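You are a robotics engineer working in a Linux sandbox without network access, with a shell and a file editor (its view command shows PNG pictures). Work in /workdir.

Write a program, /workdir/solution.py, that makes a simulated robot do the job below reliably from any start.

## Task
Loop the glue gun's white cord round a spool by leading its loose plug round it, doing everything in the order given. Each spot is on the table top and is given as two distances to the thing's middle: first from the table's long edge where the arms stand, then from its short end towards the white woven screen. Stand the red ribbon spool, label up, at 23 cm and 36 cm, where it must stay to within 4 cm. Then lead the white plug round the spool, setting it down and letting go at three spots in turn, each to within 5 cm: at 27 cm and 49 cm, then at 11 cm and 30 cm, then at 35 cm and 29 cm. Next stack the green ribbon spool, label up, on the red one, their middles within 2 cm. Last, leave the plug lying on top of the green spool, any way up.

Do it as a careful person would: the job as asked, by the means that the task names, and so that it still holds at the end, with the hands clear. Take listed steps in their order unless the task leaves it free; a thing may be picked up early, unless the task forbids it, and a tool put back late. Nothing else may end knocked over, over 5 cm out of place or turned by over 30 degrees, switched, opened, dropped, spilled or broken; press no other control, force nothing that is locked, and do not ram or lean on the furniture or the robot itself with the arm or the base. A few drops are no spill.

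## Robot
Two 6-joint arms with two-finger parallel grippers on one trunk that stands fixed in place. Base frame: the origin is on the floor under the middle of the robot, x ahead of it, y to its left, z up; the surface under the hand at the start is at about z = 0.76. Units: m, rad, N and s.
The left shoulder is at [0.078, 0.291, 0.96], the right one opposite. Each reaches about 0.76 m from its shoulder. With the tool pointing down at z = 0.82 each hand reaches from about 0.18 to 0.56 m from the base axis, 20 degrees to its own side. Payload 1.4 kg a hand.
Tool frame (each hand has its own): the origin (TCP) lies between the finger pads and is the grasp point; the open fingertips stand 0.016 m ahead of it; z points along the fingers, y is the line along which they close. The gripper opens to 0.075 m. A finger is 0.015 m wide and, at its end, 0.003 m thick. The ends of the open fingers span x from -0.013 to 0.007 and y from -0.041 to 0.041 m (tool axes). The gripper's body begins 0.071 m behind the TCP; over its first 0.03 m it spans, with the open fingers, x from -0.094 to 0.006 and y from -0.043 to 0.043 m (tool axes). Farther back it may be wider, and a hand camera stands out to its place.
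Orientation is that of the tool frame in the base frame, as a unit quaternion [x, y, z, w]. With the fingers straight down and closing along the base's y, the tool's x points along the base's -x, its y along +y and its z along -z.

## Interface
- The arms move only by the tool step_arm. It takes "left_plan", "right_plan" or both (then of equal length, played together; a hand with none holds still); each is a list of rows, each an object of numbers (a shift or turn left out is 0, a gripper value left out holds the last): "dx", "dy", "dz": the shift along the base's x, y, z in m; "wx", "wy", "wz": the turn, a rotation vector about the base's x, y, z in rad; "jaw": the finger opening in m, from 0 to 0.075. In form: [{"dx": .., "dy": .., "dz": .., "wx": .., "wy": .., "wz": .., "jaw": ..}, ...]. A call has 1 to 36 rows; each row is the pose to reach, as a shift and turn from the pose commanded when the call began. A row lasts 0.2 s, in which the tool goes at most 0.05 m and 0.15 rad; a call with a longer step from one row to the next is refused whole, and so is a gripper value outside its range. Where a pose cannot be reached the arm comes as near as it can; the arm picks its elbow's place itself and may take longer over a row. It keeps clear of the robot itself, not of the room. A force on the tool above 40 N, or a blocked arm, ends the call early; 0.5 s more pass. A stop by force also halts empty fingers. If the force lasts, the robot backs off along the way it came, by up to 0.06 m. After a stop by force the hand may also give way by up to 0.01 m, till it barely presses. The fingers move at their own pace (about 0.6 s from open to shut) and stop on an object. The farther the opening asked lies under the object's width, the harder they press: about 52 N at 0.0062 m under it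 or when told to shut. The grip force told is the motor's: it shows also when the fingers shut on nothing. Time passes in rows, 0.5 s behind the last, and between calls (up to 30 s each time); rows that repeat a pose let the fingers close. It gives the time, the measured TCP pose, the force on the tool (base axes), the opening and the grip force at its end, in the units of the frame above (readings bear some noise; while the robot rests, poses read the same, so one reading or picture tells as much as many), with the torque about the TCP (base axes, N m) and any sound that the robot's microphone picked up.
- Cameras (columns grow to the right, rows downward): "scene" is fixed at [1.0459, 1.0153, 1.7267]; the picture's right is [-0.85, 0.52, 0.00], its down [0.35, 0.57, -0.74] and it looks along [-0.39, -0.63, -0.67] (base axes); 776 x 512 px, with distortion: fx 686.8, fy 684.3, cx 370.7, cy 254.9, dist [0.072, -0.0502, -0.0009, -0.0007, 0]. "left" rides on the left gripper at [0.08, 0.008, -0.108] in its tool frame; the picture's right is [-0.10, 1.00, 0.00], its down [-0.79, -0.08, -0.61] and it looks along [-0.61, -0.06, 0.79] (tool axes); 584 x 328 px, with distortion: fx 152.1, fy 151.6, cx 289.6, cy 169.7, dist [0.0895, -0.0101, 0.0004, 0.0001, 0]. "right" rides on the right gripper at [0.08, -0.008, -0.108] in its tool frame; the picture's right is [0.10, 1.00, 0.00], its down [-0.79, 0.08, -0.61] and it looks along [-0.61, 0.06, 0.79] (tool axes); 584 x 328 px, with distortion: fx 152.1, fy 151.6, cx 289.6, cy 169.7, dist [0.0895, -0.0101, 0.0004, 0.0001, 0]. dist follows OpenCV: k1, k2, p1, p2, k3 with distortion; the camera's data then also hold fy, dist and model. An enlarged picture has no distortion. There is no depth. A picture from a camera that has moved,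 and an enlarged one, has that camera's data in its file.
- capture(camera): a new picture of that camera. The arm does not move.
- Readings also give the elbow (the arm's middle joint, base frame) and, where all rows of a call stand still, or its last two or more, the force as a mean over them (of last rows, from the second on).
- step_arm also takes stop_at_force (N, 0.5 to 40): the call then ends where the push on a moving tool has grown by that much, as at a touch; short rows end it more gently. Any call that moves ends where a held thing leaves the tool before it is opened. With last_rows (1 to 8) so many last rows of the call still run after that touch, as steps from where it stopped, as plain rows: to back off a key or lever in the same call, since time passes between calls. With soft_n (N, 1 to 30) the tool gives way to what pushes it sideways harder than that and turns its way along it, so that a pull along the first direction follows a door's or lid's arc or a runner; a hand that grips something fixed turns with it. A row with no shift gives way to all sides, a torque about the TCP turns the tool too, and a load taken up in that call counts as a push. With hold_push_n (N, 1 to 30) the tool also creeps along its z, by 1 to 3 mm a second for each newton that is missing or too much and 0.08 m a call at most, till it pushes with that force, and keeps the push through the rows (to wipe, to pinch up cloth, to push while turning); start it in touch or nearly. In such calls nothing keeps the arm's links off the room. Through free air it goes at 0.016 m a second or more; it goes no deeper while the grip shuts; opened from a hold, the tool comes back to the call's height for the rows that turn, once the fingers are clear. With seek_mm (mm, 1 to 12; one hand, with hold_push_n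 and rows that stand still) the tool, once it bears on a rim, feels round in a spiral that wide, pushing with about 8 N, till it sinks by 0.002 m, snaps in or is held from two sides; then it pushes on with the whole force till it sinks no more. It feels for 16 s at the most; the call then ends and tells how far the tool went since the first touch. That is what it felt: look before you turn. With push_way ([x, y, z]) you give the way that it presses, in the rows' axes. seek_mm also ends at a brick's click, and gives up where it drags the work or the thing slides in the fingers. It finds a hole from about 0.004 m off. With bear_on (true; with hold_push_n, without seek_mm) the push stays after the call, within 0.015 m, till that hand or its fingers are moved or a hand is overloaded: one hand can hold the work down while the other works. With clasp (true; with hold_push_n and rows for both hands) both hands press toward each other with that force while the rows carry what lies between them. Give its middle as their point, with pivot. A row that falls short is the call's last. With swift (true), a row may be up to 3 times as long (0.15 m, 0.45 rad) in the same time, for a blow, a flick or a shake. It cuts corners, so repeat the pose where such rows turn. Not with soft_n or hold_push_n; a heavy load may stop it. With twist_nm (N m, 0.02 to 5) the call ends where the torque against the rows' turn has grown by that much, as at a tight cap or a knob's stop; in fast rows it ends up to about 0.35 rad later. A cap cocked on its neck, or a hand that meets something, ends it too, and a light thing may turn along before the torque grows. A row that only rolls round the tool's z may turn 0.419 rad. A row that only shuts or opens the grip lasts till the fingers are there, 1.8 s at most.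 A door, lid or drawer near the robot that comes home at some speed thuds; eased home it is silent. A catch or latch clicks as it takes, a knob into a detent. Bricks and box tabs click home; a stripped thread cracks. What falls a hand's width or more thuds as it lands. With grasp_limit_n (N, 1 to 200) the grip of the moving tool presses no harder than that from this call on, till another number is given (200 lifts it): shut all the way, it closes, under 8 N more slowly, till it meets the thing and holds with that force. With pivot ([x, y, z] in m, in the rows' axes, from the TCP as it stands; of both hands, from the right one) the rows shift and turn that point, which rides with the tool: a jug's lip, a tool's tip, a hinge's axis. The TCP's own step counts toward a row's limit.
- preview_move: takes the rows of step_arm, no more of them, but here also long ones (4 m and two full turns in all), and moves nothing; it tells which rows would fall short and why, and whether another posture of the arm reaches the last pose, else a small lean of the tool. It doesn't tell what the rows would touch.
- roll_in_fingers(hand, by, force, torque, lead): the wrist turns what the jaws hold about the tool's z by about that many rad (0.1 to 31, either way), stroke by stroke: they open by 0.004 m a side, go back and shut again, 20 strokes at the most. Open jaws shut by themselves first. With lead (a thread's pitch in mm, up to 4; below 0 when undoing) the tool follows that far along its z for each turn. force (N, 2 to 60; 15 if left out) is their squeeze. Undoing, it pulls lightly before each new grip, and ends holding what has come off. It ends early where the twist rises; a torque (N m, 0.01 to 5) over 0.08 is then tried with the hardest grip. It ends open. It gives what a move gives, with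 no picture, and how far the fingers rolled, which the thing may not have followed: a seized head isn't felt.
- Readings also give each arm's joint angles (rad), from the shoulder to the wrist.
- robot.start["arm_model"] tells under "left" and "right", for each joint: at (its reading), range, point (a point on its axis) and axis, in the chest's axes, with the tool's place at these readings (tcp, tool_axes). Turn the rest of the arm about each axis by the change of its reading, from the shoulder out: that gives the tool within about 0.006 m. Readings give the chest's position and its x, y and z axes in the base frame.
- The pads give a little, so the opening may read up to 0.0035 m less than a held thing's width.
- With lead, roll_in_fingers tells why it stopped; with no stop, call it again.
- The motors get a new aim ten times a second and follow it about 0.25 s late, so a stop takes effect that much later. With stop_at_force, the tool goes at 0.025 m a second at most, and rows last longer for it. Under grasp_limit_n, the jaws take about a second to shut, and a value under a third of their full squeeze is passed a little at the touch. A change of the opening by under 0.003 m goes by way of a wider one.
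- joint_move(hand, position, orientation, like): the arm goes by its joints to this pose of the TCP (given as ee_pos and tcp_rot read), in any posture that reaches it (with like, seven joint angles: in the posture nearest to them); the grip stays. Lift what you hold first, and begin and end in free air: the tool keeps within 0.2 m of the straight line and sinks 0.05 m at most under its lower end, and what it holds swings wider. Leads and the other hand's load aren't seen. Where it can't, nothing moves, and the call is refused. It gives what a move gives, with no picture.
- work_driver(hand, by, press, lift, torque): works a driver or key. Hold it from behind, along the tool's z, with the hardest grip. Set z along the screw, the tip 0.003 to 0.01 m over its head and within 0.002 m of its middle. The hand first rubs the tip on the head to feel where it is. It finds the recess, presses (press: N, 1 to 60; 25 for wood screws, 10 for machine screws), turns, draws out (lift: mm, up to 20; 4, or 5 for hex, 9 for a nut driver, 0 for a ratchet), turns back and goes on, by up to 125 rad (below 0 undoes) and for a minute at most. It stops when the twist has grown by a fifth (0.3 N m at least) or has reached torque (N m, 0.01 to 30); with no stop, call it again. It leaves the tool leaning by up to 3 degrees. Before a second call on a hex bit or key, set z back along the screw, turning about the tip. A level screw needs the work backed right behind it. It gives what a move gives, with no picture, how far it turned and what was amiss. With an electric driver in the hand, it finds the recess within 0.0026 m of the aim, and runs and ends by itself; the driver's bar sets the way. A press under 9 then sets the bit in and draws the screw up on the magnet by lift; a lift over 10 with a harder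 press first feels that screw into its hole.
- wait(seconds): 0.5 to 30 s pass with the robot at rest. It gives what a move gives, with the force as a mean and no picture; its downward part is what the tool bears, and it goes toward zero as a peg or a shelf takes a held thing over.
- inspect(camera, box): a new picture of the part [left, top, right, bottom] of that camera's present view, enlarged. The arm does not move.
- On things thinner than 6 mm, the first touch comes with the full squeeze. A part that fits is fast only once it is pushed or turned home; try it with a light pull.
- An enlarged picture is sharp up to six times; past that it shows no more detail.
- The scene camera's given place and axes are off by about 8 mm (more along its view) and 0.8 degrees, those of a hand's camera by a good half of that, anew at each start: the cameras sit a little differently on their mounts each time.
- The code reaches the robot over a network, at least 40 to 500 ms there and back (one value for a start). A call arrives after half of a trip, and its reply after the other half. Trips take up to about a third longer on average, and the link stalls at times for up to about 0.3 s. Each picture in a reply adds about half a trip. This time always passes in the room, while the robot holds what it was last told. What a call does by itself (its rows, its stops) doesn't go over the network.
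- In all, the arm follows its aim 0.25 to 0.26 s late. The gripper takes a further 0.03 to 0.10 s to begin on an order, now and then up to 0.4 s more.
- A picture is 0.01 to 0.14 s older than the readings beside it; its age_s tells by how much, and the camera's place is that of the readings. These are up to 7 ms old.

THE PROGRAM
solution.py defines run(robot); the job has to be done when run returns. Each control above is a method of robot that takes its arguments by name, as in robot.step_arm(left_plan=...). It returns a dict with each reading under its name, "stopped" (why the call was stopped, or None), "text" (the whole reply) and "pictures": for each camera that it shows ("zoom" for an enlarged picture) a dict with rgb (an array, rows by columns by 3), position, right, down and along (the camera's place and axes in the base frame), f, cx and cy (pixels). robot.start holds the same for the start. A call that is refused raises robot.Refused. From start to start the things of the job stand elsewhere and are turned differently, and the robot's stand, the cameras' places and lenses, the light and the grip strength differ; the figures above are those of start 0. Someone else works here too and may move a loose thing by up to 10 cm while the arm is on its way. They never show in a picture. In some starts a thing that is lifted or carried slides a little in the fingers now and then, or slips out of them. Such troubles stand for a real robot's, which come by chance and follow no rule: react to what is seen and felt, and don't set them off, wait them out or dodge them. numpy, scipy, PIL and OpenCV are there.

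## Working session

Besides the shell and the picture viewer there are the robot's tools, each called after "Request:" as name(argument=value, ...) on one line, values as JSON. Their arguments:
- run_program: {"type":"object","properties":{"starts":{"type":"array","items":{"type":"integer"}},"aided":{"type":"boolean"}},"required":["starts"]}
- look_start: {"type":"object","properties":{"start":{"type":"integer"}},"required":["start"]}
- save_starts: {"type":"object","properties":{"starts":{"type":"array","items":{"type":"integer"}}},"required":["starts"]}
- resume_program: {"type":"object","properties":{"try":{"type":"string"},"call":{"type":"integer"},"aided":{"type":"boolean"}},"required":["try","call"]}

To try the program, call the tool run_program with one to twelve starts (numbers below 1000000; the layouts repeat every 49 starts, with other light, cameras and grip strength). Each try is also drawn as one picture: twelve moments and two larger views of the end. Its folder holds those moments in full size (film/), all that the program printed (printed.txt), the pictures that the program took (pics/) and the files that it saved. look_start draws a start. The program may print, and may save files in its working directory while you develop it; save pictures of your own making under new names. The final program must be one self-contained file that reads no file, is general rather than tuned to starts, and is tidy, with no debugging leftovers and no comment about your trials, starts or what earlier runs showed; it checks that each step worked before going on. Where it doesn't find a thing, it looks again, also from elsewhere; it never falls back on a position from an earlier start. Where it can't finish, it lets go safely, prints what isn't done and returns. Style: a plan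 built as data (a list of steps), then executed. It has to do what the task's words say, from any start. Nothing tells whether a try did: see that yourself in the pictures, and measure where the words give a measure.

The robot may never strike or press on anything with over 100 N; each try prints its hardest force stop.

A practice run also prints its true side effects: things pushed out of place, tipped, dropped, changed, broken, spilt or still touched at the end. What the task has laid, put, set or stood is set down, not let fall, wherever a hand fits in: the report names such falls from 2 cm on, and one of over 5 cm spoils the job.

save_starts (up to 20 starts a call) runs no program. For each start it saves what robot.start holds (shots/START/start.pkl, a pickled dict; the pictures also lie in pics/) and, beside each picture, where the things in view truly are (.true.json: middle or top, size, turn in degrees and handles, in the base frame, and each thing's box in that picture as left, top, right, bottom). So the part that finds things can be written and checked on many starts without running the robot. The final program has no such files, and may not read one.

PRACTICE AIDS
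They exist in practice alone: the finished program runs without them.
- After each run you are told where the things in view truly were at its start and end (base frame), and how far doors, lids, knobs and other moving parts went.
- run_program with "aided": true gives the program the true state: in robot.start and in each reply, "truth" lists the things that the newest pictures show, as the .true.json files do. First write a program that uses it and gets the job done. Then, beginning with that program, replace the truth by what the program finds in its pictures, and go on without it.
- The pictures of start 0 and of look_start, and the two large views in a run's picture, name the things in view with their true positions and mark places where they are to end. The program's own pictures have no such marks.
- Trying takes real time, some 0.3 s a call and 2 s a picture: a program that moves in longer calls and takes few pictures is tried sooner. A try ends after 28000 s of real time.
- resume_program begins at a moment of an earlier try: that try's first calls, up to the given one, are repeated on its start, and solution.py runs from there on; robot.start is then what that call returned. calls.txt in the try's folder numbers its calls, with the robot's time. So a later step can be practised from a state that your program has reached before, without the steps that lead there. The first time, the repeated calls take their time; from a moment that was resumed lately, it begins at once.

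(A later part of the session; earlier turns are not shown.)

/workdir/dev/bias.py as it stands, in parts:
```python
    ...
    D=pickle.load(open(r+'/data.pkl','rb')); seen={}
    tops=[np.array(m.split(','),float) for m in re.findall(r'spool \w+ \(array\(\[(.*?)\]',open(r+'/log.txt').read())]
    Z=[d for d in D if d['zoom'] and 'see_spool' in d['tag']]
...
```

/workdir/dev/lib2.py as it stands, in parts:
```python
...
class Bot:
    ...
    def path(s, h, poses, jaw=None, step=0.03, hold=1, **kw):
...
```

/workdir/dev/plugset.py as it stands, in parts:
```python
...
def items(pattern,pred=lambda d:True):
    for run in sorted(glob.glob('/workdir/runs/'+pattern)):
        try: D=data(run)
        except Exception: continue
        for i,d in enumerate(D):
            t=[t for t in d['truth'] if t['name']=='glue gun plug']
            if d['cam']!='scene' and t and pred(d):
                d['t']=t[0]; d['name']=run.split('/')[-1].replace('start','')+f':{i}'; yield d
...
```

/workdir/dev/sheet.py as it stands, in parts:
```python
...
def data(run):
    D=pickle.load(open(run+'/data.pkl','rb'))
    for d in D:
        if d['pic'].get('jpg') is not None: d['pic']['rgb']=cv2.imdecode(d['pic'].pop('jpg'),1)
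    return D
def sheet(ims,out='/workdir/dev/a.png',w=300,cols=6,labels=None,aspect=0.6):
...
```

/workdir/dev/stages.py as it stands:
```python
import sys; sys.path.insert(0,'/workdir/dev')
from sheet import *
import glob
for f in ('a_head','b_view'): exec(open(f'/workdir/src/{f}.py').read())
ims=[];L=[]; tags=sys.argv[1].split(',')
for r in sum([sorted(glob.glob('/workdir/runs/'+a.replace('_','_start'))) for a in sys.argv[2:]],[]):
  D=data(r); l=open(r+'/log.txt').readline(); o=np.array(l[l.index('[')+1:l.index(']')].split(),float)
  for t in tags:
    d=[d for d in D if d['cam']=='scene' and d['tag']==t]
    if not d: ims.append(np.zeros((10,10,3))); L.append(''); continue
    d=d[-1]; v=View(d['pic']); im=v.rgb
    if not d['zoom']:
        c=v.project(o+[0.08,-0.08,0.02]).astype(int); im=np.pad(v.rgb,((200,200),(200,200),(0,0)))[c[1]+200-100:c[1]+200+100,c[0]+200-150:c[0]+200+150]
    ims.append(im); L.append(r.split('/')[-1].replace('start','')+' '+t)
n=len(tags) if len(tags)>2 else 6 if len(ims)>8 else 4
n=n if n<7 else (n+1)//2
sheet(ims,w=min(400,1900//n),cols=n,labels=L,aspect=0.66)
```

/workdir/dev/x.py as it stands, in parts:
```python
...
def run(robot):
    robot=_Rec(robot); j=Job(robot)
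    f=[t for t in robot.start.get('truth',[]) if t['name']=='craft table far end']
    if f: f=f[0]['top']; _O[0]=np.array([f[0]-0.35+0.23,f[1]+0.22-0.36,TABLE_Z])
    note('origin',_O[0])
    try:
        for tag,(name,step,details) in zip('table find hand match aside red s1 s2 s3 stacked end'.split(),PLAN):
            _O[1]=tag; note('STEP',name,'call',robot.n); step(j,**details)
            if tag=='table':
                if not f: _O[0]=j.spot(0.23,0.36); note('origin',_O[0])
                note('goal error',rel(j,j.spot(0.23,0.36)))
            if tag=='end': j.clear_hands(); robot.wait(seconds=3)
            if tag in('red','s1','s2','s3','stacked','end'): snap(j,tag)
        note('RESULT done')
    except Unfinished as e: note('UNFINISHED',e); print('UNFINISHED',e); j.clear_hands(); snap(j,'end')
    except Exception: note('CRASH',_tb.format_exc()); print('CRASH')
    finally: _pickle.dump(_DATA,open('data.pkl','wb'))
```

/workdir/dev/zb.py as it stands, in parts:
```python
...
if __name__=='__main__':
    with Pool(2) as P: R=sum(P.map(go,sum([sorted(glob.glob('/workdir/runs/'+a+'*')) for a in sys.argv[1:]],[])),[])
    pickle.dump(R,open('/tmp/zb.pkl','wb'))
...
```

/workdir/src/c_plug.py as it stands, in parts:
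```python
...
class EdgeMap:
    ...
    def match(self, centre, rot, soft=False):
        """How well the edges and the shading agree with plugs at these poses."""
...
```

Request:
run_program(starts=[4,37,22,18,39,43], aided=true)

```text
start 4: the program ran to its end; ended at 502 s after 320 calls; force stops 0; side effects: none; picture: runs/024_start4/film.png
truly, at the start (base frame, m): ribbon spool middle [0.446, -0.085, 0.777], turned 168.0 degrees; craft table far end top [0.55, 0.23, 0.76], turned 0.0 degrees; glue gun plug middle [0.58, -0.019, 0.78], turned -122.0 degrees; craft table top [0.66, -0.5, 0.76], turned 0.0 degrees; ribbon spool middle [0.296, -0.237, 0.777], turned -157.0 degrees; small wooden block middle [0.33, -0.33, 0.765], turned 0.0 degrees; small wooden block middle [0.41, -0.33, 0.765], turned 0.0 degrees; small wooden block middle [0.25, -0.33, 0.765], turned 0.0 degrees; craft adhesive tube middle [0.52, -0.23, 0.771], turned 90.0 degrees; small wooden block middle [0.45, -0.41, 0.765], turned 0.0 degrees; adhesive tube cap middle [0.582, -0.23, 0.779], turned 90.0 degrees; wooden plaque middle [0.55, -0.33, 0.767], turned 0.0 degrees; candle holder middle [0.318, -0.506, 0.822], turned 0.0 degrees; round glass plate middle [0.32, -0.51, 0.762], turned 0.0 degrees; square base board middle [0.545, -0.47, 0.766], turned 0.0 degrees; wooden slat middle [0.723, -0.13, 0.773], turned 90.0 degrees
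truly, at the end (base frame, m): ribbon spool middle [0.422, 0.107, 0.777], turned -173.0 degrees; craft table far end top [0.55, 0.23, 0.76], turned 0.0 degrees; glue gun plug middle [0.433, 0.112, 0.845], turned -120.0 degrees; craft table top [0.66, -0.5, 0.76], turned 0.0 degrees; ribbon spool middle [0.428, 0.106, 0.811], turned -110.0 degrees; candle holder middle [0.318, -0.506, 0.822], turned 0.0 degrees; round glass plate middle [0.32, -0.51, 0.762], turned 0.0 degrees; small wooden block middle [0.25, -0.33, 0.765], turned 0.0 degrees; small wooden block middle [0.33, -0.33, 0.765], turned 0.0 degrees; small wooden block middle [0.41, -0.33, 0.765], turned 0.0 degrees; small wooden block middle [0.45, -0.41, 0.765], turned 0.0 degrees; square base board middle [0.545, -0.47, 0.766], turned 0.0 degrees; wooden slat middle [0.237, -0.82, 0.773], turned 90.0 degrees; wooden plaque middle [0.55, -0.33, 0.767], turned 0.0 degrees; wooden slat middle [0.286, -0.82, 0.773], turned 90.0 degrees; wooden slat middle [0.337, -0.82, 0.773], turned 90.0 degrees
truly, parts that move: glue gun stand turns from 0 (shut) to 120 (open) degrees: -0 at the start, -0 to -0 on the way, -0 at the end; glue gun trigger turns from 0 (shut) to 20 (open) degrees: -0 at the start, -0 to -0 on the way, -0 at the end; loaded glue stick slides from 0 (shut) to 134 (open) mm: 0 at the start, 0 to 0 on the way, 0 at the end; glue gun switch slides from 0 (shut) to 9 (open) mm: 9 at the start, 9 to 9 on the way, 9 at the end

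start 37: the program ran to its end; ended at 930 s after 494 calls; force stops 0; side effects: none; picture: runs/024_start37/film.png
truly, at the start (base frame, m): ribbon spool middle [0.514, -0.05, 0.777], turned -114.0 degrees; craft table far end top [0.55, 0.28, 0.76], turned 0.0 degrees; glue gun plug middle [0.549, 0.037, 0.78], turned 92.0 degrees; craft table top [0.66, -0.45, 0.76], turned 0.0 degrees; ribbon spool middle [0.273, -0.145, 0.777], turned -137.0 degrees; small wooden block middle [0.25, -0.28, 0.765], turned 0.0 degrees; small wooden block middle [0.33, -0.28, 0.765], turned 0.0 degrees; small wooden block middle [0.41, -0.28, 0.765], turned 0.0 degrees; craft adhesive tube middle [0.52, -0.18, 0.771], turned 90.0 degrees; candle holder middle [0.318, -0.456, 0.822], turned 0.0 degrees; small wooden block middle [0.45, -0.36, 0.765], turned 0.0 degrees; adhesive tube cap middle [0.582, -0.18, 0.779], turned 90.0 degrees; wooden plaque middle [0.55, -0.28, 0.767], turned 0.0 degrees; round glass plate middle [0.32, -0.46, 0.762], turned 0.0 degrees
truly, at the end (base frame, m): ribbon spool middle [0.437, 0.141, 0.777], turned -104.0 degrees; craft table far end top [0.55, 0.28, 0.76], turned 0.0 degrees; glue gun plug middle [0.449, 0.127, 0.846], turned 61.0 degrees; craft table top [0.66, -0.45, 0.76], turned 0.0 degrees; ribbon spool middle [0.447, 0.139, 0.811], turned -109.0 degrees; candle holder middle [0.318, -0.456, 0.822], turned 0.0 degrees; round glass plate middle [0.32, -0.46, 0.762], turned 0.0 degrees; small wooden block middle [0.25, -0.28, 0.765], turned 0.0 degrees; small wooden block middle [0.33, -0.28, 0.765], turned 0.0 degrees; small wooden block middle [0.45, -0.36, 0.765], turned 0.0 degrees; small wooden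 block middle [0.41, -0.28, 0.765], turned 0.0 degrees; wooden slat middle [0.237, -0.77, 0.773], turned 90.0 degrees; wooden slat middle [0.286, -0.77, 0.773], turned 90.0 degrees; square base board middle [0.545, -0.42, 0.766], turned 0.0 degrees; wooden slat middle [0.337, -0.77, 0.773], turned 90.0 degrees; paint brush middle [0.562, -0.55, 0.767], turned -17.0 degrees
truly, parts that move: glue gun stand turns from 0 (shut) to 120 (open) degrees: -0 at the start, -0 to -0 on the way, -0 at the end; glue gun trigger turns from 0 (shut) to 20 (open) degrees: -0 at the start, -0 to -0 on the way, -0 at the end; loaded glue stick slides from 0 (shut) to 134 (open) mm: 0 at the start, 0 to 0 on the way, 0 at the end; glue gun switch slides from 0 (shut) to 9 (open) mm: 9 at the start, 9 to 9 on the way, 9 at the end

start 22: the program ran to its end; ended at 723 s after 374 calls; force stops 0; side effects: none; picture: runs/024_start22/film.png
truly, at the start (base frame, m): ribbon spool middle [0.491, -0.063, 0.777], turned 71.0 degrees; craft table far end top [0.5, 0.23, 0.76], turned 0.0 degrees; glue gun plug middle [0.577, -0.016, 0.78], turned 112.0 degrees; craft table top [0.61, -0.5, 0.76], turned 0.0 degrees; ribbon spool middle [0.311, -0.229, 0.777], turned 146.0 degrees; craft adhesive tube middle [0.47, -0.23, 0.771], turned 90.0 degrees; small wooden block middle [0.28, -0.33, 0.765], turned 0.0 degrees; small wooden block middle [0.36, -0.33, 0.765], turned 0.0 degrees; adhesive tube cap middle [0.532, -0.23, 0.779], turned 90.0 degrees; small wooden block middle [0.2, -0.33, 0.765], turned 0.0 degrees; wooden plaque middle [0.5, -0.33, 0.767], turned 0.0 degrees; small wooden block middle [0.4, -0.41, 0.765], turned 0.0 degrees; wooden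 slat middle [0.673, -0.13, 0.773], turned 90.0 degrees; candle holder middle [0.268, -0.506, 0.822], turned 0.0 degrees; round glass plate middle [0.27, -0.51, 0.762], turned 0.0 degrees; square base board middle [0.495, -0.47, 0.766], turned 0.0 degrees
truly, at the end (base frame, m): ribbon spool middle [0.378, 0.077, 0.777], turned 83.0 degrees; craft table far end top [0.5, 0.23, 0.76], turned 0.0 degrees; glue gun plug middle [0.386, 0.084, 0.849], turned 88.0 degrees; craft table top [0.61, -0.5, 0.76], turned 0.0 degrees; ribbon spool middle [0.385, 0.08, 0.811], turned 149.0 degrees; candle holder middle [0.268, -0.506, 0.822], turned 0.0 degrees; round glass plate middle [0.27, -0.51, 0.762], turned 0.0 degrees; small wooden block middle [0.2, -0.33, 0.765], turned 0.0 degrees; small wooden block middle [0.28, -0.33, 0.765], turned 0.0 degrees; small wooden block middle [0.36, -0.33, 0.765], turned 0.0 degrees; small wooden block middle [0.4, -0.41, 0.765], turned 0.0 degrees; square base board middle [0.495, -0.47, 0.766], turned 0.0 degrees; wooden plaque middle [0.5, -0.33, 0.767], turned 0.0 degrees; craft adhesive tube middle [0.47, -0.23, 0.771], turned 90.0 degrees; paint brush middle [0.512, -0.6, 0.767], turned -17.0 degrees; stir stick middle [0.488, -0.678, 0.761], turned 14.0 degrees
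truly, parts that move: glue gun stand turns from 0 (shut) to 120 (open) degrees: -0 at the start, -0 to -0 on the way, -0 at the end; glue gun trigger turns from 0 (shut) to 20 (open) degrees: -0 at the start, -0 to -0 on the way, -0 at the end; loaded glue stick slides from 0 (shut) to 134 (open) mm: 0 at the start, 0 to 0 on the way, 0 at the end
solution.py:1040: RuntimeWarning: invalid value encountered in arccos
  note("PLAN", colour, hand.name, np.degrees(np.arccos(-take[2, 2])))

start 18: the program ran to its end; ended at 524 s after 332 calls; force stops 0; side effects: none; picture: runs/024_start18/film.png
truly, at the start (base frame, m): ribbon spool middle [0.459, -0.041, 0.777], turned -6.0 degrees; craft table far end top [0.5, 0.23, 0.76], turned 0.0 degrees; glue gun plug middle [0.551, -0.002, 0.78], turned 128.0 degrees; craft table top [0.61, -0.5, 0.76], turned 0.0 degrees; ribbon spool middle [0.211, -0.061, 0.777], turned -19.0 degrees; candle holder middle [0.268, -0.506, 0.822], turned 0.0 degrees; round glass plate middle [0.27, -0.51, 0.762], turned 0.0 degrees; small wooden block middle [0.28, -0.33, 0.765], turned 0.0 degrees; small wooden block middle [0.4, -0.41, 0.765], turned 0.0 degrees; small wooden block middle [0.2, -0.33, 0.765], turned 0.0 degrees; small wooden block middle [0.36, -0.33, 0.765], turned 0.0 degrees; square base board middle [0.495, -0.47, 0.766], turned 0.0 degrees; wooden plaque middle [0.5, -0.33, 0.767], turned 0.0 degrees; paint brush middle [0.512, -0.6, 0.767], turned -17.0 degrees; craft adhesive tube middle [0.47, -0.23, 0.771], turned 90.0 degrees; stir stick middle [0.488, -0.678, 0.761], turned 14.0 degrees
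truly, at the end (base frame, m): ribbon spool middle [0.38, 0.109, 0.777], turned 13.0 degrees; craft table far end top [0.5, 0.23, 0.76], turned 0.0 degrees; glue gun plug middle [0.37, 0.101, 0.842], turned 129.0 degrees; craft table top [0.61, -0.5, 0.76], turned 0.0 degrees; ribbon spool middle [0.384, 0.109, 0.811], turned 34.0 degrees; candle holder middle [0.268, -0.506, 0.822], turned 0.0 degrees; round glass plate middle [0.27, -0.51, 0.762], turned 0.0 degrees; small wooden block middle [0.2, -0.33, 0.765], turned 0.0 degrees; small wooden block middle [0.28, -0.33, 0.765], turned 0.0 degrees; small wooden block middle [0.4, -0.41, 0.765], turned 0.0 degrees; small wooden block middle [0.36, -0.33, 0.765], turned 0.0 degrees; square base board middle [0.495, -0.47, 0.766], turned 0.0 degrees; wooden plaque middle [0.5, -0.33, 0.767], turned 0.0 degrees; craft adhesive tube middle [0.47, -0.23, 0.771], turned 90.0 degrees; paint brush middle [0.512, -0.6, 0.767], turned -17.0 degrees; stir stick middle [0.488, -0.678, 0.761], turned 14.0 degrees
truly, parts that move: glue gun stand turns from 0 (shut) to 120 (open) degrees: -0 at the start, -0 to -0 on the way, -0 at the end; glue gun trigger turns from 0 (shut) to 20 (open) degrees: -0 at the start, -0 to -0 on the way, -0 at the end; loaded glue stick slides from 0 (shut) to 134 (open) mm: 0 at the start, 0 to 0 on the way, 0 at the end; glue gun switch slides from 0 (shut) to 9 (open) mm: 9 at the start, 9 to 9 on the way, 9 at the end

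start 39: the program ran to its end; ended at 890 s after 519 calls; force stops 0; side effects: none; picture: runs/024_start39/film.png
truly, at the start (base frame, m): ribbon spool middle [0.497, -0.1, 0.777], turned 95.0 degrees; craft table far end top [0.6, 0.28, 0.76], turned 0.0 degrees; glue gun plug middle [0.611, 0.042, 0.78], turned 162.0 degrees; craft table top [0.71, -0.45, 0.76], turned 0.0 degrees; ribbon spool middle [0.355, -0.124, 0.777], turned 172.0 degrees; candle holder middle [0.368, -0.456, 0.822], turned 0.0 degrees; round glass plate middle [0.37, -0.46, 0.762], turned 0.0 degrees; small wooden block middle [0.3, -0.28, 0.765], turned 0.0 degrees; small wooden block middle [0.38, -0.28, 0.765], turned 0.0 degrees; small wooden block middle [0.5, -0.36, 0.765], turned 0.0 degrees; small wooden block middle [0.46, -0.28, 0.765], turned 0.0 degrees; wooden slat middle [0.287, -0.77, 0.773], turned 90.0 degrees; wooden slat middle [0.336, -0.77, 0.773], turned 90.0 degrees; square base board middle [0.595, -0.42, 0.766], turned 0.0 degrees; wooden slat middle [0.387, -0.77, 0.773], turned 90.0 degrees; paint brush middle [0.612, -0.55, 0.767], turned -17.0 degrees
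truly, at the end (base frame, m): ribbon spool middle [0.481, 0.128, 0.777], turned 136.0 degrees; craft table far end top [0.6, 0.28, 0.76], turned 0.0 degrees; glue gun plug middle [0.483, 0.145, 0.846], turned 155.0 degrees; craft table top [0.71, -0.45, 0.76], turned 0.0 degrees; ribbon spool middle [0.483, 0.128, 0.811], turned -131.0 degrees; candle holder middle [0.368, -0.456, 0.822], turned 0.0 degrees; round glass plate middle [0.37, -0.46, 0.762], turned 0.0 degrees; small wooden block middle [0.3, -0.28, 0.765], turned 0.0 degrees; small wooden block middle [0.38, -0.28, 0.765], turned 0.0 degrees; small wooden block middle [0.46, -0.28, 0.765], turned 0.0 degrees; small wooden block middle [0.5, -0.36, 0.765], turned 0.0 degrees; wooden slat middle [0.287, -0.77, 0.773], turned 90.0 degrees; wooden slat middle [0.336, -0.77, 0.773], turned 90.0 degrees; wooden slat middle [0.387, -0.77, 0.773], turned 90.0 degrees; square base board middle [0.595, -0.42, 0.766], turned 0.0 degrees
truly, parts that move: glue gun stand turns from 0 (shut) to 120 (open) degrees: -0 at the start, -0 to -0 on the way, -0 at the end; loaded glue stick slides from 0 (shut) to 134 (open) mm: 0 at the start, 0 to 0 on the way, 0 at the end; glue gun trigger turns from 0 (shut) to 20 (open) degrees: -0 at the start, -0 to -0 on the way, -0 at the end

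start 43: the program ran to its end; ended at 891 s after 561 calls; force stops 0; side effects: none; picture: runs/024_start43/film.png
truly, at the start (base frame, m): ribbon spool middle [0.513, -0.094, 0.777], turned 46.0 degrees; craft table far end top [0.55, 0.23, 0.76], turned 0.0 degrees; glue gun plug middle [0.675, -0.026, 0.78], turned -41.0 degrees; craft table top [0.66, -0.5, 0.76], turned 0.0 degrees; ribbon spool middle [0.292, -0.176, 0.777], turned -105.0 degrees; small wooden block middle [0.33, -0.33, 0.765], turned 0.0 degrees; small wooden block middle [0.25, -0.33, 0.765], turned 0.0 degrees; small wooden block middle [0.41, -0.33, 0.765], turned 0.0 degrees; craft adhesive tube middle [0.52, -0.23, 0.771], turned 90.0 degrees; adhesive tube cap middle [0.582, -0.23, 0.779], turned 90.0 degrees; small wooden block middle [0.45, -0.41, 0.765], turned 0.0 degrees; wooden plaque middle [0.55, -0.33, 0.767], turned 0.0 degrees; candle holder middle [0.318, -0.506, 0.822], turned 0.0 degrees; round glass plate middle [0.32, -0.51, 0.762], turned 0.0 degrees
truly, at the end (base frame, m): ribbon spool middle [0.389, 0.15, 0.777], turned 53.0 degrees; craft table far end top [0.55, 0.23, 0.76], turned 0.0 degrees; glue gun plug middle [0.538, 0.168, 0.78], turned -46.0 degrees; craft table top [0.66, -0.5, 0.76], turned 0.0 degrees; ribbon spool middle [0.412, 0.09, 0.795], turned 35.0 degrees; candle holder middle [0.318, -0.506, 0.822], turned 0.0 degrees; round glass plate middle [0.32, -0.51, 0.762], turned 0.0 degrees; small wooden block middle [0.25, -0.33, 0.765], turned 0.0 degrees; small wooden block middle [0.33, -0.33, 0.765], turned 0.0 degrees; small wooden block middle [0.41, -0.33, 0.765], turned 0.0 degrees; small wooden block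 middle [0.45, -0.41, 0.765], turned 0.0 degrees; square base board middle [0.545, -0.47, 0.766], turned 0.0 degrees; wooden plaque middle [0.55, -0.33, 0.767], turned 0.0 degrees; wooden slat middle [0.237, -0.82, 0.773], turned 90.0 degrees; craft adhesive tube middle [0.52, -0.23, 0.771], turned 90.0 degrees; wooden slat middle [0.286, -0.82, 0.773], turned 90.0 degrees
truly, parts that move: glue gun stand turns from 0 (shut) to 120 (open) degrees: -0 at the start, -0 to -0 on the way, -0 at the end; glue gun trigger turns from 0 (shut) to 20 (open) degrees: -0 at the start, -0 to -0 on the way, -0 at the end; loaded glue stick slides from 0 (shut) to 134 (open) mm: 0 at the start, 0 to 0 on the way, 0 at the end
UNFINISHED the green spool is out of reach
```

```bash
cd /workdir && cat > dev/ph.py <<'EOF'
"""compact log: ph.py 024_4 ..."""
import sys,re,glob
for a in sys.argv[1:]:
  for r in sorted(glob.glob('/workdir/runs/'+a.replace('_','_start'))):
    out=['==',r.split('/')[-1]]; n=dict(F=0,P=0,G=0,S=0,T=0)
    for l in open(r+'/log.txt'):
        l=re.sub(r'\s+',' ',l).strip().replace('[ ','[').replace(' ]',']')
        for k,w in (('F','FIND'),('P','PLUG'),('G','opening'),('S','spool'),('T','TEXT')): n[k]+=l.startswith(w)
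        m=re.match(r'(\S+) plug \[(\S+) (\S+) (\S+)\] (\S+) (\S+) (.*) call (\d+)',l)
        if m:
            sp=' '.join('(%.1f,%.1f%s)'%(float(x),float(y),'' if abs(float(z)-1.7)<.3 or abs(float(z)-5.1)<.3 else ' z'+z) for x,y,z in re.findall(r'\[(\S+) (\S+) (\S+)\]',m[7]) if abs(float(y))<20)
            if not m[1].endswith('.h') or m[1].startswith('end'):
                out.append('\n %s P(%.1f,%.1f,%.1f) h%.0f t%s %s c%s %s'%(m[1],*map(float,m.groups()[1:5]),m[6],sp,m[8],' '.join(k+str(v) for k,v in n.items() if v))); n=dict.fromkeys(n,0)
        if l.startswith(('STOP','UNFIN','CRASH','goal error','bias')): out.append(l[:80])
    print(*out)
EOF
python3 dev/ph.py '024_*'
```

```text
== 024_start18 goal error [-0.4 1.1 0.] bias [0.0013 -0.0118 0.] [-0.0013 0.0118 0.] 
 red P(17.3,-9.1,2.0) h-141 t2 (-0.1,1.8) c109 F2 P1 G3 S14 T1 
 s1 P(2.2,-11.6,2.0) h-127 t3 (-0.1,1.8) c162 F6 P3 G1 
 s2 P(-11.7,9.4,2.0) h-124 t4 (-0.1,1.8) c200 F2 P1 G1 
 s3 P(13.2,7.0,2.0) h-129 t7 (-0.1,1.8) c248 F4 P2 G1 
 stacked P(13.2,7.0,2.0) h-129 t7 (-0.1,1.8) (0.1,1.7) c280 G1 S7 
 end.h P(0.0,1.7,8.8) h-143 t9 (0.0,1.9) (0.4,1.9) c305 G1 S1 
 end P(-1.0,1.1,8.2) h-141 t50 (0.0,1.9) (0.4,1.9) c332 F4 P2 S3
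== 024_start22 goal error [0.1 0.4 0.] bias [0.0019 -0.0105 0.] [-0.0019 0.0105 0.] 
 red P(21.6,-11.1,2.0) h-166 t9 (0.3,-0.5) c111 F2 P1 G3 S15 T1 
 s1 P(2.9,-12.8,2.0) h-152 t1 (0.3,-0.5) c153 F4 P2 G1 
 s2 P(-11.1,6.1,2.0) h-179 t13 (0.3,-0.5) c191 F2 P1 G1 
 s3 P(12.7,7.7,2.0) h162 t4 (-0.2,-1.2) c243 F4 P2 G1 
 stacked P(12.7,7.7,2.0) h162 t4 (-0.3,-1.2) (0.3,-0.9) c313 G2 S18 
 end.h P(1.0,-0.6,8.8) h-174 t4 (-0.2,-1.3) (0.5,-1.1) c347 G1 S1 
 end P(0.6,-0.6,8.9) h178 t37 (-0.2,-1.3) (0.5,-1.0) c374 F4 P2 S3
== 024_start37 goal error [-1.1 1. 0.] bias [0.0047 -0.0191 0.] [-0.0047 0.0191 0.] 
 red P(11.9,-10.3,2.0) h-178 t2 (-0.6,1.8) c106 F2 P1 G3 S15 
 s1 P(4.0,-11.0,2.0) h177 t3 (-0.6,1.8) c184 F6 P3 G2 
 s2 P(-11.9,7.3,1.5) h161 t80 (-0.6,1.8) c222 F2 P1 G1 
 s3 P(13.2,6.8,1.5) h147 t80 (-0.6,1.7) c263 F2 P1 G1 
 stacked P(13.2,6.8,1.5) h147 t80 (-0.3,0.2) (-0.0,-0.1) c321 G2 S14 
 end.h P(0.3,-0.1,8.3) h-177 t89 (-0.3,0.2) (0.1,-0.2) c355 G1 S1 
 end.h P(-0.7,0.6,9.9) h162 t65 (-0.3,0.2) (0.1,-0.3) c406 F4 P2 G1 S5 
 end.h P(-0.0,0.4,8.7) h141 t20 (0.7,0.1) (1.7,-0.1) c455 F4 P2 G1 S5 
 end P(1.9,-1.3,8.6) h151 t49 (0.7,0.1) (1.7,-0.1) c494 F8 P2 S3
== 024_start39 goal error [0.1 -0.5 0.] bias [0.0009 -0.0027 0.] [-0.0009 0.0027 0.] 
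 red P(13.1,-9.8,2.0) h-108 t0 (0.9,-1.1) c104 F2 P1 G3 S13 
 s1 P(2.5,-15.4,2.0) h-97 t1 (0.9,-1.1) c157 F6 P3 G1 
 s2 P(-11.8,5.3,2.0) h-119 t2 (0.9,-1.1) c194 F2 P1 G1 
 s3 P(13.5,5.9,2.0) h-131 t2 (0.9,-1.1) c243 F4 P2 G1 
 stacked P(13.5,5.9,2.0) h-131 t2 (0.1,-1.1) (0.2,-1.3) c300 G2 S13 
 end.h P(-0.1,0.2,6.9) h-116 t4 (-4.2,-9.1) (-0.5,-3.4 z3.3) c334 G1 S1 
 end.h P(11.3,4.7,2.5) h-128 t7 (-5.0,-9.2) (0.7,-4.1) c374 F2 P1 G1 S2 
 end.h P(0.8,1.0,8.9) h-131 t9 (0.1,-1.2) (0.3,-1.3) c492 F2 P1 G4 S16 
 end P(0.3,0.5,8.6) h-115 t30 (0.1,-1.2) (0.3,-1.2) c519 F4 P2 S3
== 024_start4 goal error [-0.1 0.8 0.] bias [-0.0009 -0.0032 0.] [0.0009 0.0032 0.] 
 red P(15.0,-10.9,2.0) h-32 t4 (-0.7,1.7) c102 F2 P1 G3 S13 
 s1 P(2.7,-12.0,2.0) h-27 t11 (-0.7,1.7) c146 F4 P2 G1 
 s2 P(-11.9,7.0,2.0) h-50 t9 (-0.7,1.7) c190 F4 P2 G1 
 s3 P(12.9,8.4,2.0) h-51 t2 (-0.7,1.7) c229 F2 P1 G1 
 stacked P(12.9,8.4,2.0) h-51 t2 (-0.8,1.7) (-0.3,1.6) c260 G1 S7 
 end.h P(-0.7,2.7,8.8) h-44 t1 (-0.8,1.7) (-0.2,1.6) c293 G1 S1 
 end P(0.3,2.2,8.5) h-30 t37 (-0.8,1.7) (-0.2,1.6) c320 F4 P2 S3
== 024_start43 goal error [-0.9 1.6 0.] bias [0.0014 -0.0104 0.] [-0.0014 0.0104 0.] 
 red P(24.5,-11.6,2.0) h49 t0 (-0.5,2.3) c109 F2 P1 G3 S17 
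 s1 P(5.2,-12.2,2.1) h70 t40 (-0.5,2.3) c150 F4 P2 G1 
 s2 P(-13.1,7.8,2.1) h47 t31 (-0.5,2.3) c186 F2 P1 G1 
 s3 P(11.2,7.0,2.0) h31 t51 (-0.5,2.3) c270 F6 P3 G2 
 stacked P(11.2,7.0,2.0) h31 t51 (-0.5,2.4) (-0.0,2.0) c301 G1 S7 
 end.h P(0.1,1.5,8.8) h56 t48 (-0.5,2.3) (-0.0,2.0) c334 G1 S1 
 end.h P(-0.7,1.1,11.1) h59 t67 (-0.2,1.1) (0.7,0.9 z5.8) c404 F6 P3 G1 S10 
 end.h P(1.3,-5.7,2.0) h68 t44 (-4.1,6.0) (-1.8,-1.5) c458 F4 P2 G1 S5 
 end.h P(11.3,7.5,2.0) h59 t37 (-4.1,6.0) (-1.1,-0.4 z3.5) c501 F2 P1 G1 S3 UNFINISHED the green spool is out of reach 
 end P(10.8,7.8,2.0) h44 t50 (-4.1,6.0) (-1.8,-0.0 z3.5) c561 F2 P1 S21
```

```bash
cd /workdir && for r in 39 43; do echo == $r; sed -n '/STEP lay/,$p' runs/024_start$r/log.txt | sed 's/  */ /g' | cut -c1-140 | head -$((r==39?22:62)); done; python3 dev/stages.py s3,stacked,end.h,end 024_39 024_43 024_37
```

```text
== 39
STEP lay the plug on the green spool call 300
 plan left 0.501 [29. -0. -0. -0.]
 plan right 11.1195 [ 40. -0. -11. -0.]
 spool green l [ 0.4 -0.6 6.6] err [ 0.2 0.7 -0.2] i 67 call 303
 TRACK 0.62 [13.6 6.5 1.7] -132/4/-12 el89 | [13.5 5.9 2. ] -131.0 2 i 68 call 306
 down -0.0112 0.0003 -0.021
 TRACK 0.32 [13.4 5.9 2.3] -133/-16/-2 el77 | [13.2 5.8 2.1] -131.0 13 i 69 call 313
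 opening 0.0293 [-0.0004 0.0001 -0.001 ] level -0.0062
 WAY 0 l [13. 6.3 17.8] off [ 0.6 -0.2 0.9] 1 0.0293
 WAY 1 l [13.1 7.3 17.7] off [0. 0.2 0.9] 1 0.0293
 WAY 2 l [-5.8 3.7 21.2] off [-0.4 0.2 0.4] 1 0.0293
 WAY 3 l [ 0. 0.5 12.6] off [0.2 0. 0. ] 1 0.0293
 WAY 4 l [ 0.4 0.3 12. ] off [-0.1 0.3 -0.3] 1 0.0293
 down -0.0222 0.0047 -0.0031
 HELD [0.2 0.4 7.6] 0.029
end.h plug [-0.1 0.2 6.9] -116.0 4 [-4.2 -9.1 1.7] [-0.5 -3.4 3.3] call 334 t 573.6
 FIND 0.65 [0. 0.8 2.8] -105/18/-15 el76 | [-0.4 0.4 5.1] -105.0 15 i 71 call 340
 FIND 0.66 [0.1 1.4 5.7] -105/11/-19 el61 | [-0.4 0.4 5.1] -105.0 15 i 72 call 343
 heights 26.0 -2.0 25.0 miss 0.001 [0.6479 0.6559]
 PLUG 0.65 [0.8 1.4 3. ] -106/15/-17 el62 | [-0.4 0.4 5.1] -105.0 15 i 72 call 343
 spool green l [-1.4 -2. 7.3] err [-1.8 1.6 2.1] i 73 call 346
 spool green l [-2. -2.4 4.1] err [-2.4 1.2 -1.1] i 74 call 349
== 43
STEP lay the plug on the green spool call 301
 plan left 0.2252 [-23. -0. -0. -0.]
 plan right 2.3915 [-57. -6. 23. -0.]
 spool green l [0.1 1.5 7.3] err [ 0.1 -0.5 0.5] i 68 call 304
 TRACK 0.62 [12.3 7.8 3. ] 5/-21/-46 el48 | [11.2 7. 2. ] 31.0 51 i 69 call 307
 down 0.0023 0.0003 -0.0139
 TRACK 0.41 [11.9 8.2 2.7] 11/-20/-44 el32 | [11.2 7. 2. ] 31.0 51 i 70 call 317
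 opening 0.046 [-0.0006 0.001 0.0007] level 0.0073
 WAY 0 l [10.9 7.5 19.2] off [-0.1 -0. -0.4] 1 0.046
 WAY 1 l [12.2 7.3 18.8] off [ 0.3 -0. 0.1] 0 0.046
 WAY 2 l [-6.9 4.8 21.5] off [-0.3 0.2 0.3] 1 0.0459
 WAY 3 l [-1. 1.6 12.9] off [ 0.3 0.1 -0.1] 1 0.0459
 WAY 4 l [-0.7 1.4 12.4] off [-0. 0.3 -0.5] 1 0.0459
 down -0.0027 0.0005 -0.0087
 HELD [-0.7 1.4 9.8] 0.046
end.h plug [0.1 1.5 8.8] 56.0 48 [-0.5 2.3 1.7] [-0. 2. 5.1] call 334 t 520.1
 FIND 0.48 [2.9 2.2 8.9] 48/-51/-11 el60 | [1.8 1.8 8.2] 58.0 50 i 72 call 340
 FIND 0.39 [3.1 2.5 8. ] 50/-44/-10 el73 | [1.8 1.8 8.2] 58.0 50 i 73 call 343
 heights 12.0 10.0 2.0 miss 0.0006 [0.4719 0.388 ]
 PLUG 0.43 [3.2 2.2 7.9] 48/-48/-11 el73 | [1.8 1.8 8.2] 58.0 50 i 73 call 343
 spool green l [0.4 1.4 6.9] err [ 0.4 -0.6 0.1] i 74 call 346
 spool green l [-0.4 1.9 8.1] err [-0.4 -0.1 1.3] i 75 call 349
 FOOT [-0.1 0. 0. ] [-0.5 2.3 3.4] [-0. 2. 6.8] i 76
 FIND 0.27 [2.3 1.6 8.9] 51/-53/-4 el70 | [1.8 1.8 8.2] 58.0 50 i 77 call 353
 FIND 0.40 [2.9 2.4 9. ] 47/-49/-12 el70 | [1.8 1.8 8.2] 58.0 50 i 78 call 356
 heights 24.0 9.0 9.0 miss 0.0001 [0.2708 0.3613]
 PLUG 0.32 [2.7 2. 8. ] 49/-51/-8 el72 | [1.8 1.8 8.2] 58.0 50 i 78 call 356
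 spool green l [1. 1.9 6.8] err [ 1. -0.1 0. ] i 79 call 357
 on top? [0.0168 0.0006 0.0122] 0.8073
 spool green l [0.4 1.5 7. ] err [ 0.4 -0.5 0.2] i 80 call 360
 plan left 0.8577 [ 52. -17. -6. -9.]
 plan right 0.7299 [ 69. -11. -6. -0.]
 spool green l [-0.1 1.9 6.6] err [-0.1 -0.1 -0.2] i 81 call 363
 TRACK 0.11 [1.8 2. 9. ] 50/-51/-9 el21 | [1.8 1.8 8.2] 58.0 50 i 82 call 365
 spool green l [0.5 1.6 6.9] err [ 0.5 -0.4 0.1] i 83 call 368
 spool green l [-0.2 2. 8. ] err [-0.2 0. 1.2] i 84 call 371
 FOOT [0. 0. 0.] [-0.5 2.3 3.4] [-0. 2. 6.8] i 85
 FIND 0.18 [2.3 1.5 8.8] 50/-51/-13 el71 | [1.8 1.8 8.2] 58.0 50 i 86 call 375
 FIND 0.43 [2.9 2.5 9. ] 51/-49/-7 el70 | [1.8 1.8 8.2] 58.0 50 i 87 call 378
 heights 26.0 9.0 12.0 miss 0.0004 [0.1536 0.4289]
 PLUG 0.29 [2.7 2. 7.8] 51/-49/-9 el72 | [1.8 1.8 8.2] 58.0 50 i 87 call 378
 spool green l [0.9 1.9 7. ] err [ 0.9 -0.1 0.2] i 88 call 379
 on top? [0.0181 0.001 0.0085] 0.8063
 spool green l [0.5 1.4 7. ] err [ 0.5 -0.6 0.2] i 89 call 382
 plan left 0.8947 [ 52. -17. -6. -17.]
 plan right 0.7533 [ 57. -17. -6. -0.]
 spool green l [-0. 1.8 6.8] err [ 0. -0.2 0. ] i 90 call 385
 TRACK 0.07 [2.2 2.4 8.7] 51/-60/-7 el21 | [1.8 1.8 8.2] 58.0 50 i 91 call 387
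 TRACK 0.05 [1.9 2.6 9. ] 51/-57/-9 el12 | [1.8 1.8 8.2] 58.0 50 i 92 call 389
 opening 0.0345 [0.0005 0.0017 0.0016] level 0.0463
 WAY 0 l [ 2.6 1.9 18.8] off [ 0. -0.1 -0.2] 1 0.0345
 WAY 1 l [ 2.1 2.2 17.8] off [-0. 0.1 0.8] 1 0.0345
 WAY 2 l [-7.1 5. 21.2] off [-0.2 0.3 0.4] 1 0.0345
 WAY 3 l [-1.1 2. 12.6] off [0.4 0. 0. ] 0 0.0345
 WAY 4 l [-0.8 1.9 11.3] off [-0. 0.2 0.3] 1 0.0345
 down 0.007 0.0012 -0.0102
 HELD [-0.6 2.1 10.6] 0.035
end.h plug [-0.7 1.1 11.1] 59.0 67 [-0.2 1.1 1.7] [0.7 0.9 5.8] call 404 t 650.1
 FIND 0.50 [ 0.6 -0.3 8.1] 46/-40/-12 el56 | [-0.7 0.3 8.6] 58.0 35 i 94 call 410
 FIND 0.41 [-0.6 -0.4 8.1] 52/-28/-6 el72 | [-0.7 0.3 8.6] 58.0 35 i 95 call 413
 heights 1.0 7.0 21.0 miss 0.0101 [0.5006 0.4972]
 PLUG 0.50 [ 0.3 -0.6 7.3] 48/-39/-11 el71 | [-0.7 0.3 8.6] 58.0 35 i 95 call 413
```

View /workdir/dev/a.png

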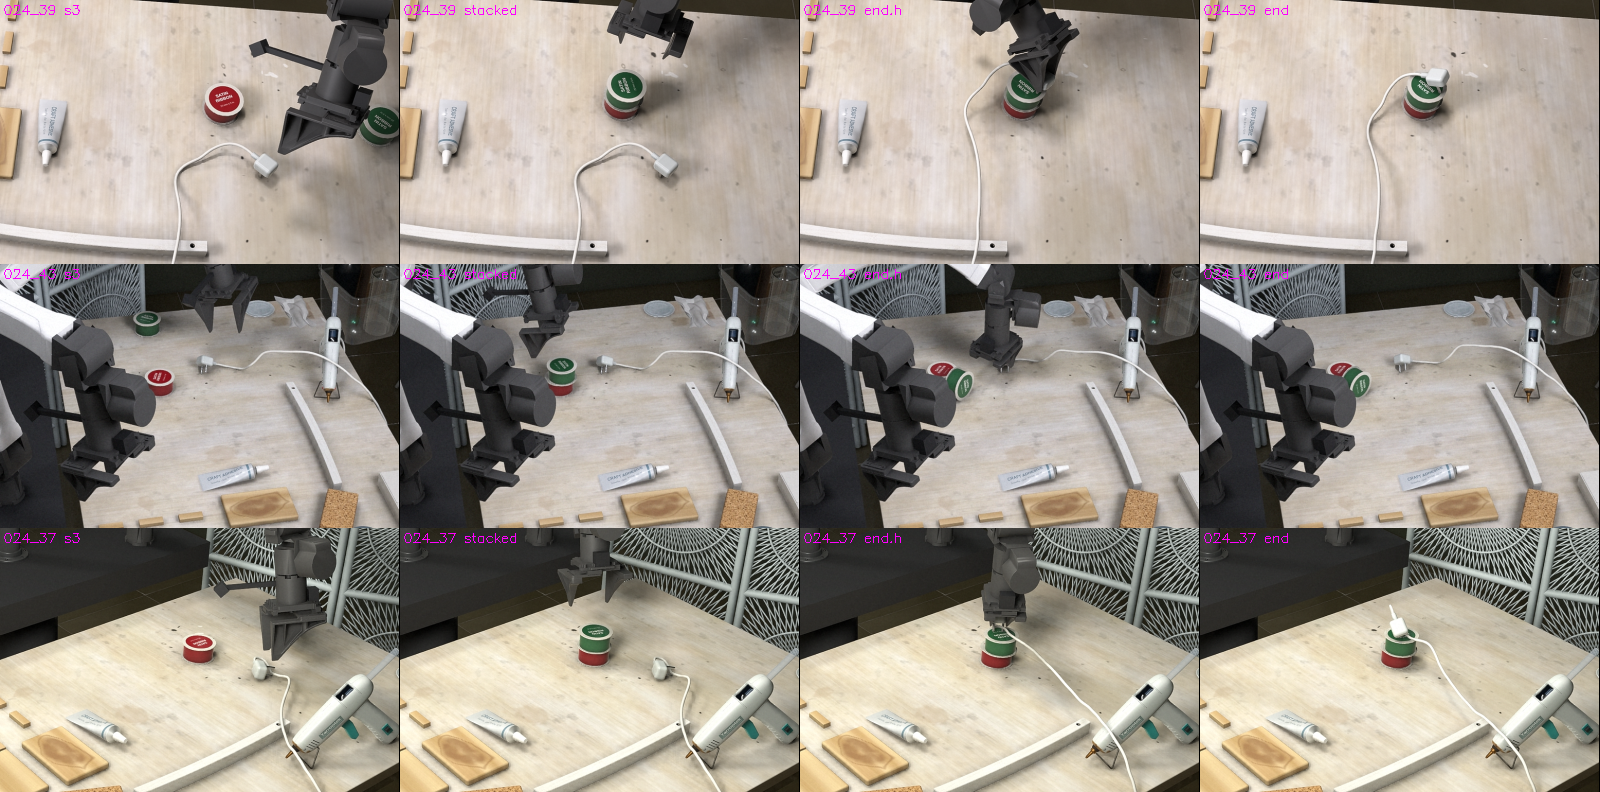

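```bash
cd /workdir && python3 - <<'EOF'
import sys; sys.path.insert(0,'dev')
from sheet import *
D=data('runs/024_start39')
for i in range(67,71): print(i,D[i]['n'],[(np.round((np.array(t['centre'])-[0.48,0.14,0.76])*100,1).tolist(),t['tilt']) for t in D[i]['truth'] if t['name']=='ribbon spool'], None if D[i]['pose'] is None else np.round(D[i]['pose'][1].T,2).tolist())
sheet([D[i]['pic']['rgb'] for i in (67,68,69,70)],w=500,cols=2,aspect=0.62)
EOF
sed -n '/STEP lay/,$p' runs/024_start37/log.txt | sed 's/  */ /g' | cut -c1-140 | grep -v -e WAY -e heights -e FIND | head -50
```

```text
67 303 [([0.1, -1.1, 1.7], 0), ([0.2, -1.3, 5.1], 0)] [[0.4, 0.79, 0.47], [0.89, -0.46, 0.02], [0.23, 0.41, -0.88]]
68 306 [([0.1, -1.1, 1.7], 0), ([0.2, -1.3, 5.1], 0)] [[0.57, 0.66, 0.49], [0.75, -0.66, 0.02], [0.33, 0.36, -0.87]]
69 313 [([-3.8, -8.7, 1.7], 0), ([0.1, -2.8, 3.2], 31)] [[0.58, 0.63, 0.51], [0.75, -0.67, -0.02], [0.33, 0.39, -0.86]]
70 334 [([-4.2, -9.1, 1.7], 0), ([-0.5, -3.4, 3.3], 33)] None
STEP lay the plug on the green spool call 321
 plan left 0.2 [29. -0. -0. -0.]
 plan right 5.4994 [ 46. 23. -46. 34.]
 spool green l [-0.5 0.4 7.9] err [-0.5 0.5 1.1] i 71 call 324
 TRACK 0.27 [13.6 6.9 2. ] 151/-1/-86 el43 | [13.2 6.8 1.5] 147.0 80 i 72 call 327
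 down 0.0026 0.0008 -0.0109
 TRACK 0.18 [12.9 6.6 2. ] 148/-1/-79 el25 | [13.2 6.8 1.5] 147.0 80 i 73 call 336
 opening 0.0403 [-0.0011 -0.001 0.0003] level 0.0076
 down -0.0081 0.0004 -0.0099
 HELD [-1. 0.9 9.8] 0.04
end.h plug [ 0.3 -0.1 8.3] -177.0 89 [-0.3 0.2 1.7] [ 0.1 -0.2 5.1] call 355 t 645.6
 PLUG 0.57 [ 1.9 -1.5 6.8] 160/2/-66 el62 | [ 1.2 -0.3 8.5] 137.0 73 i 76 call 364
 spool green l [0.2 0.1 6.9] err [0.1 0.3 0.1] i 77 call 367
 spool green l [-0.6 0.6 8. ] err [-0.7 0.8 1.2] i 78 call 370
 FOOT [0.1 0. 0. ] [-0.3 0.2 3.4] [ 0.1 -0.2 6.8] i 79
 PLUG 0.55 [ 1.8 -1.5 6.8] 160/3/-66 el62 | [ 1.2 -0.3 8.5] 137.0 73 i 81 call 377
 spool green l [-0.1 -0.5 6.8] err [-0.2 -0.3 0. ] i 82 call 378
 on top? [ 0.0184 -0.01 -0.0004] 0.8055
 spool green l [0.3 0.1 6.8] err [0.2 0.3 0. ] i 83 call 381
 plan left 0.2 [29. -0. -0. -0.]
 plan right 1.5371 [57. 11. -6. 34.]
 spool green l [-0.3 0.5 7.8] err [-0.4 0.7 1. ] i 84 call 384
 TRACK 0.16 [ 3.2 -1.9 8. ] 159/-17/-67 el35 | [ 1.2 -0.3 8.5] 137.0 73 i 85 call 386
 TRACK 0.13 [ 2.9 -1.7 7.9] 161/-18/-67 el36 | [ 1.2 -0.3 8.5] 137.0 73 i 86 call 388
 opening 0.0294 [0.0011 0.0015 0.0031] level 0.0455
 down -0.0073 0.0009 -0.0133
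 HELD [-0.6 1.1 9.8] 0.029
end.h plug [-0.7 0.6 9.9] 162.0 65 [-0.3 0.2 1.7] [ 0.1 -0.3 5.1] call 406 t 742.1
 PLUG 0.77 [-1.7 3.9 7.6] 140/-8/-14 el69 | [-1.8 3.4 6.9] 141.0 4 i 89 call 415
 spool green l [0.5 0.3 6.8] err [0.2 0.4 0. ] i 90 call 418
 spool green l [-0.3 0.7 7.9] err [-0.6 0.8 1.1] i 91 call 421
 FOOT [-0.2 -0.1 0. ] [-0.3 0.1 3.4] [ 0.3 -0.1 6.8] i 92
 PLUG 0.80 [-1.9 4.1 7.6] 141/-3/-13 el66 | [-1.8 3.4 6.9] 141.0 4 i 94 call 428
 spool green l [0.1 0. 6.5] err [-0.2 0.1 -0.3] i 95 call 429
 on top? [-0.0203 0.0406 0.0114] 0.8054
 spool green l [0.5 0.3 6.7] err [ 0.2 0.4 -0.1] i 96 call 432
 plan left 0.1 [ 0. -6. -0. -0.]
 plan right 2.4155 [-52. -17. -17. -43.]
 spool green l [-0.1 0.4 6.7] err [-0.4 0.5 -0.1] i 97 call 434
 TRACK 0.71 [-1.6 3.4 6.5] 140/-17/8 el65 | [-1.8 3.4 6.9] 141.0 4 i 98 call 437
 TRACK 0.56 [-2. 4. 7.3] 142/-5/-5 el62 | [-1.8 3.4 6.9] 141.0 4 i 99 call 440
 opening 0.0294 [-0.0019 -0.0007 -0.0045] level 0.0454
 down -0.0033 0.0004 -0.0125
 HELD [-0.4 0.9 9.6] 0.029
end.h plug [-0. 0.4 8.7] 141.0 20 [0.7 0.1 1.7] [ 1.7 -0.1 5.1] call 455 t 831.6
 PLUG 0.36 [ 2.6 -1. 9.4] 164/33/-21 el71 | [ 1.9 -1.3 8.6] 151.0 49 i 106 call 476
 spool green l [1.8 0.1 6.7] err [ 0.1 0.2 -0.1] i 107 call 479
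 spool green l [1.2 0.7 7.9] err [-0.5 0.8 1.1] i 108 call 482
 FOOT [-0.6 -0.1 0. ] [0.7 0.1 3.4] [ 1.7 -0.1 6.8] i 109
 PLUG 0.60 [ 2.6 -1.5 9.1] 167/34/-22 el69 | [ 1.9 -1.3 8.6] 151.0 49 i 111 call 489
```

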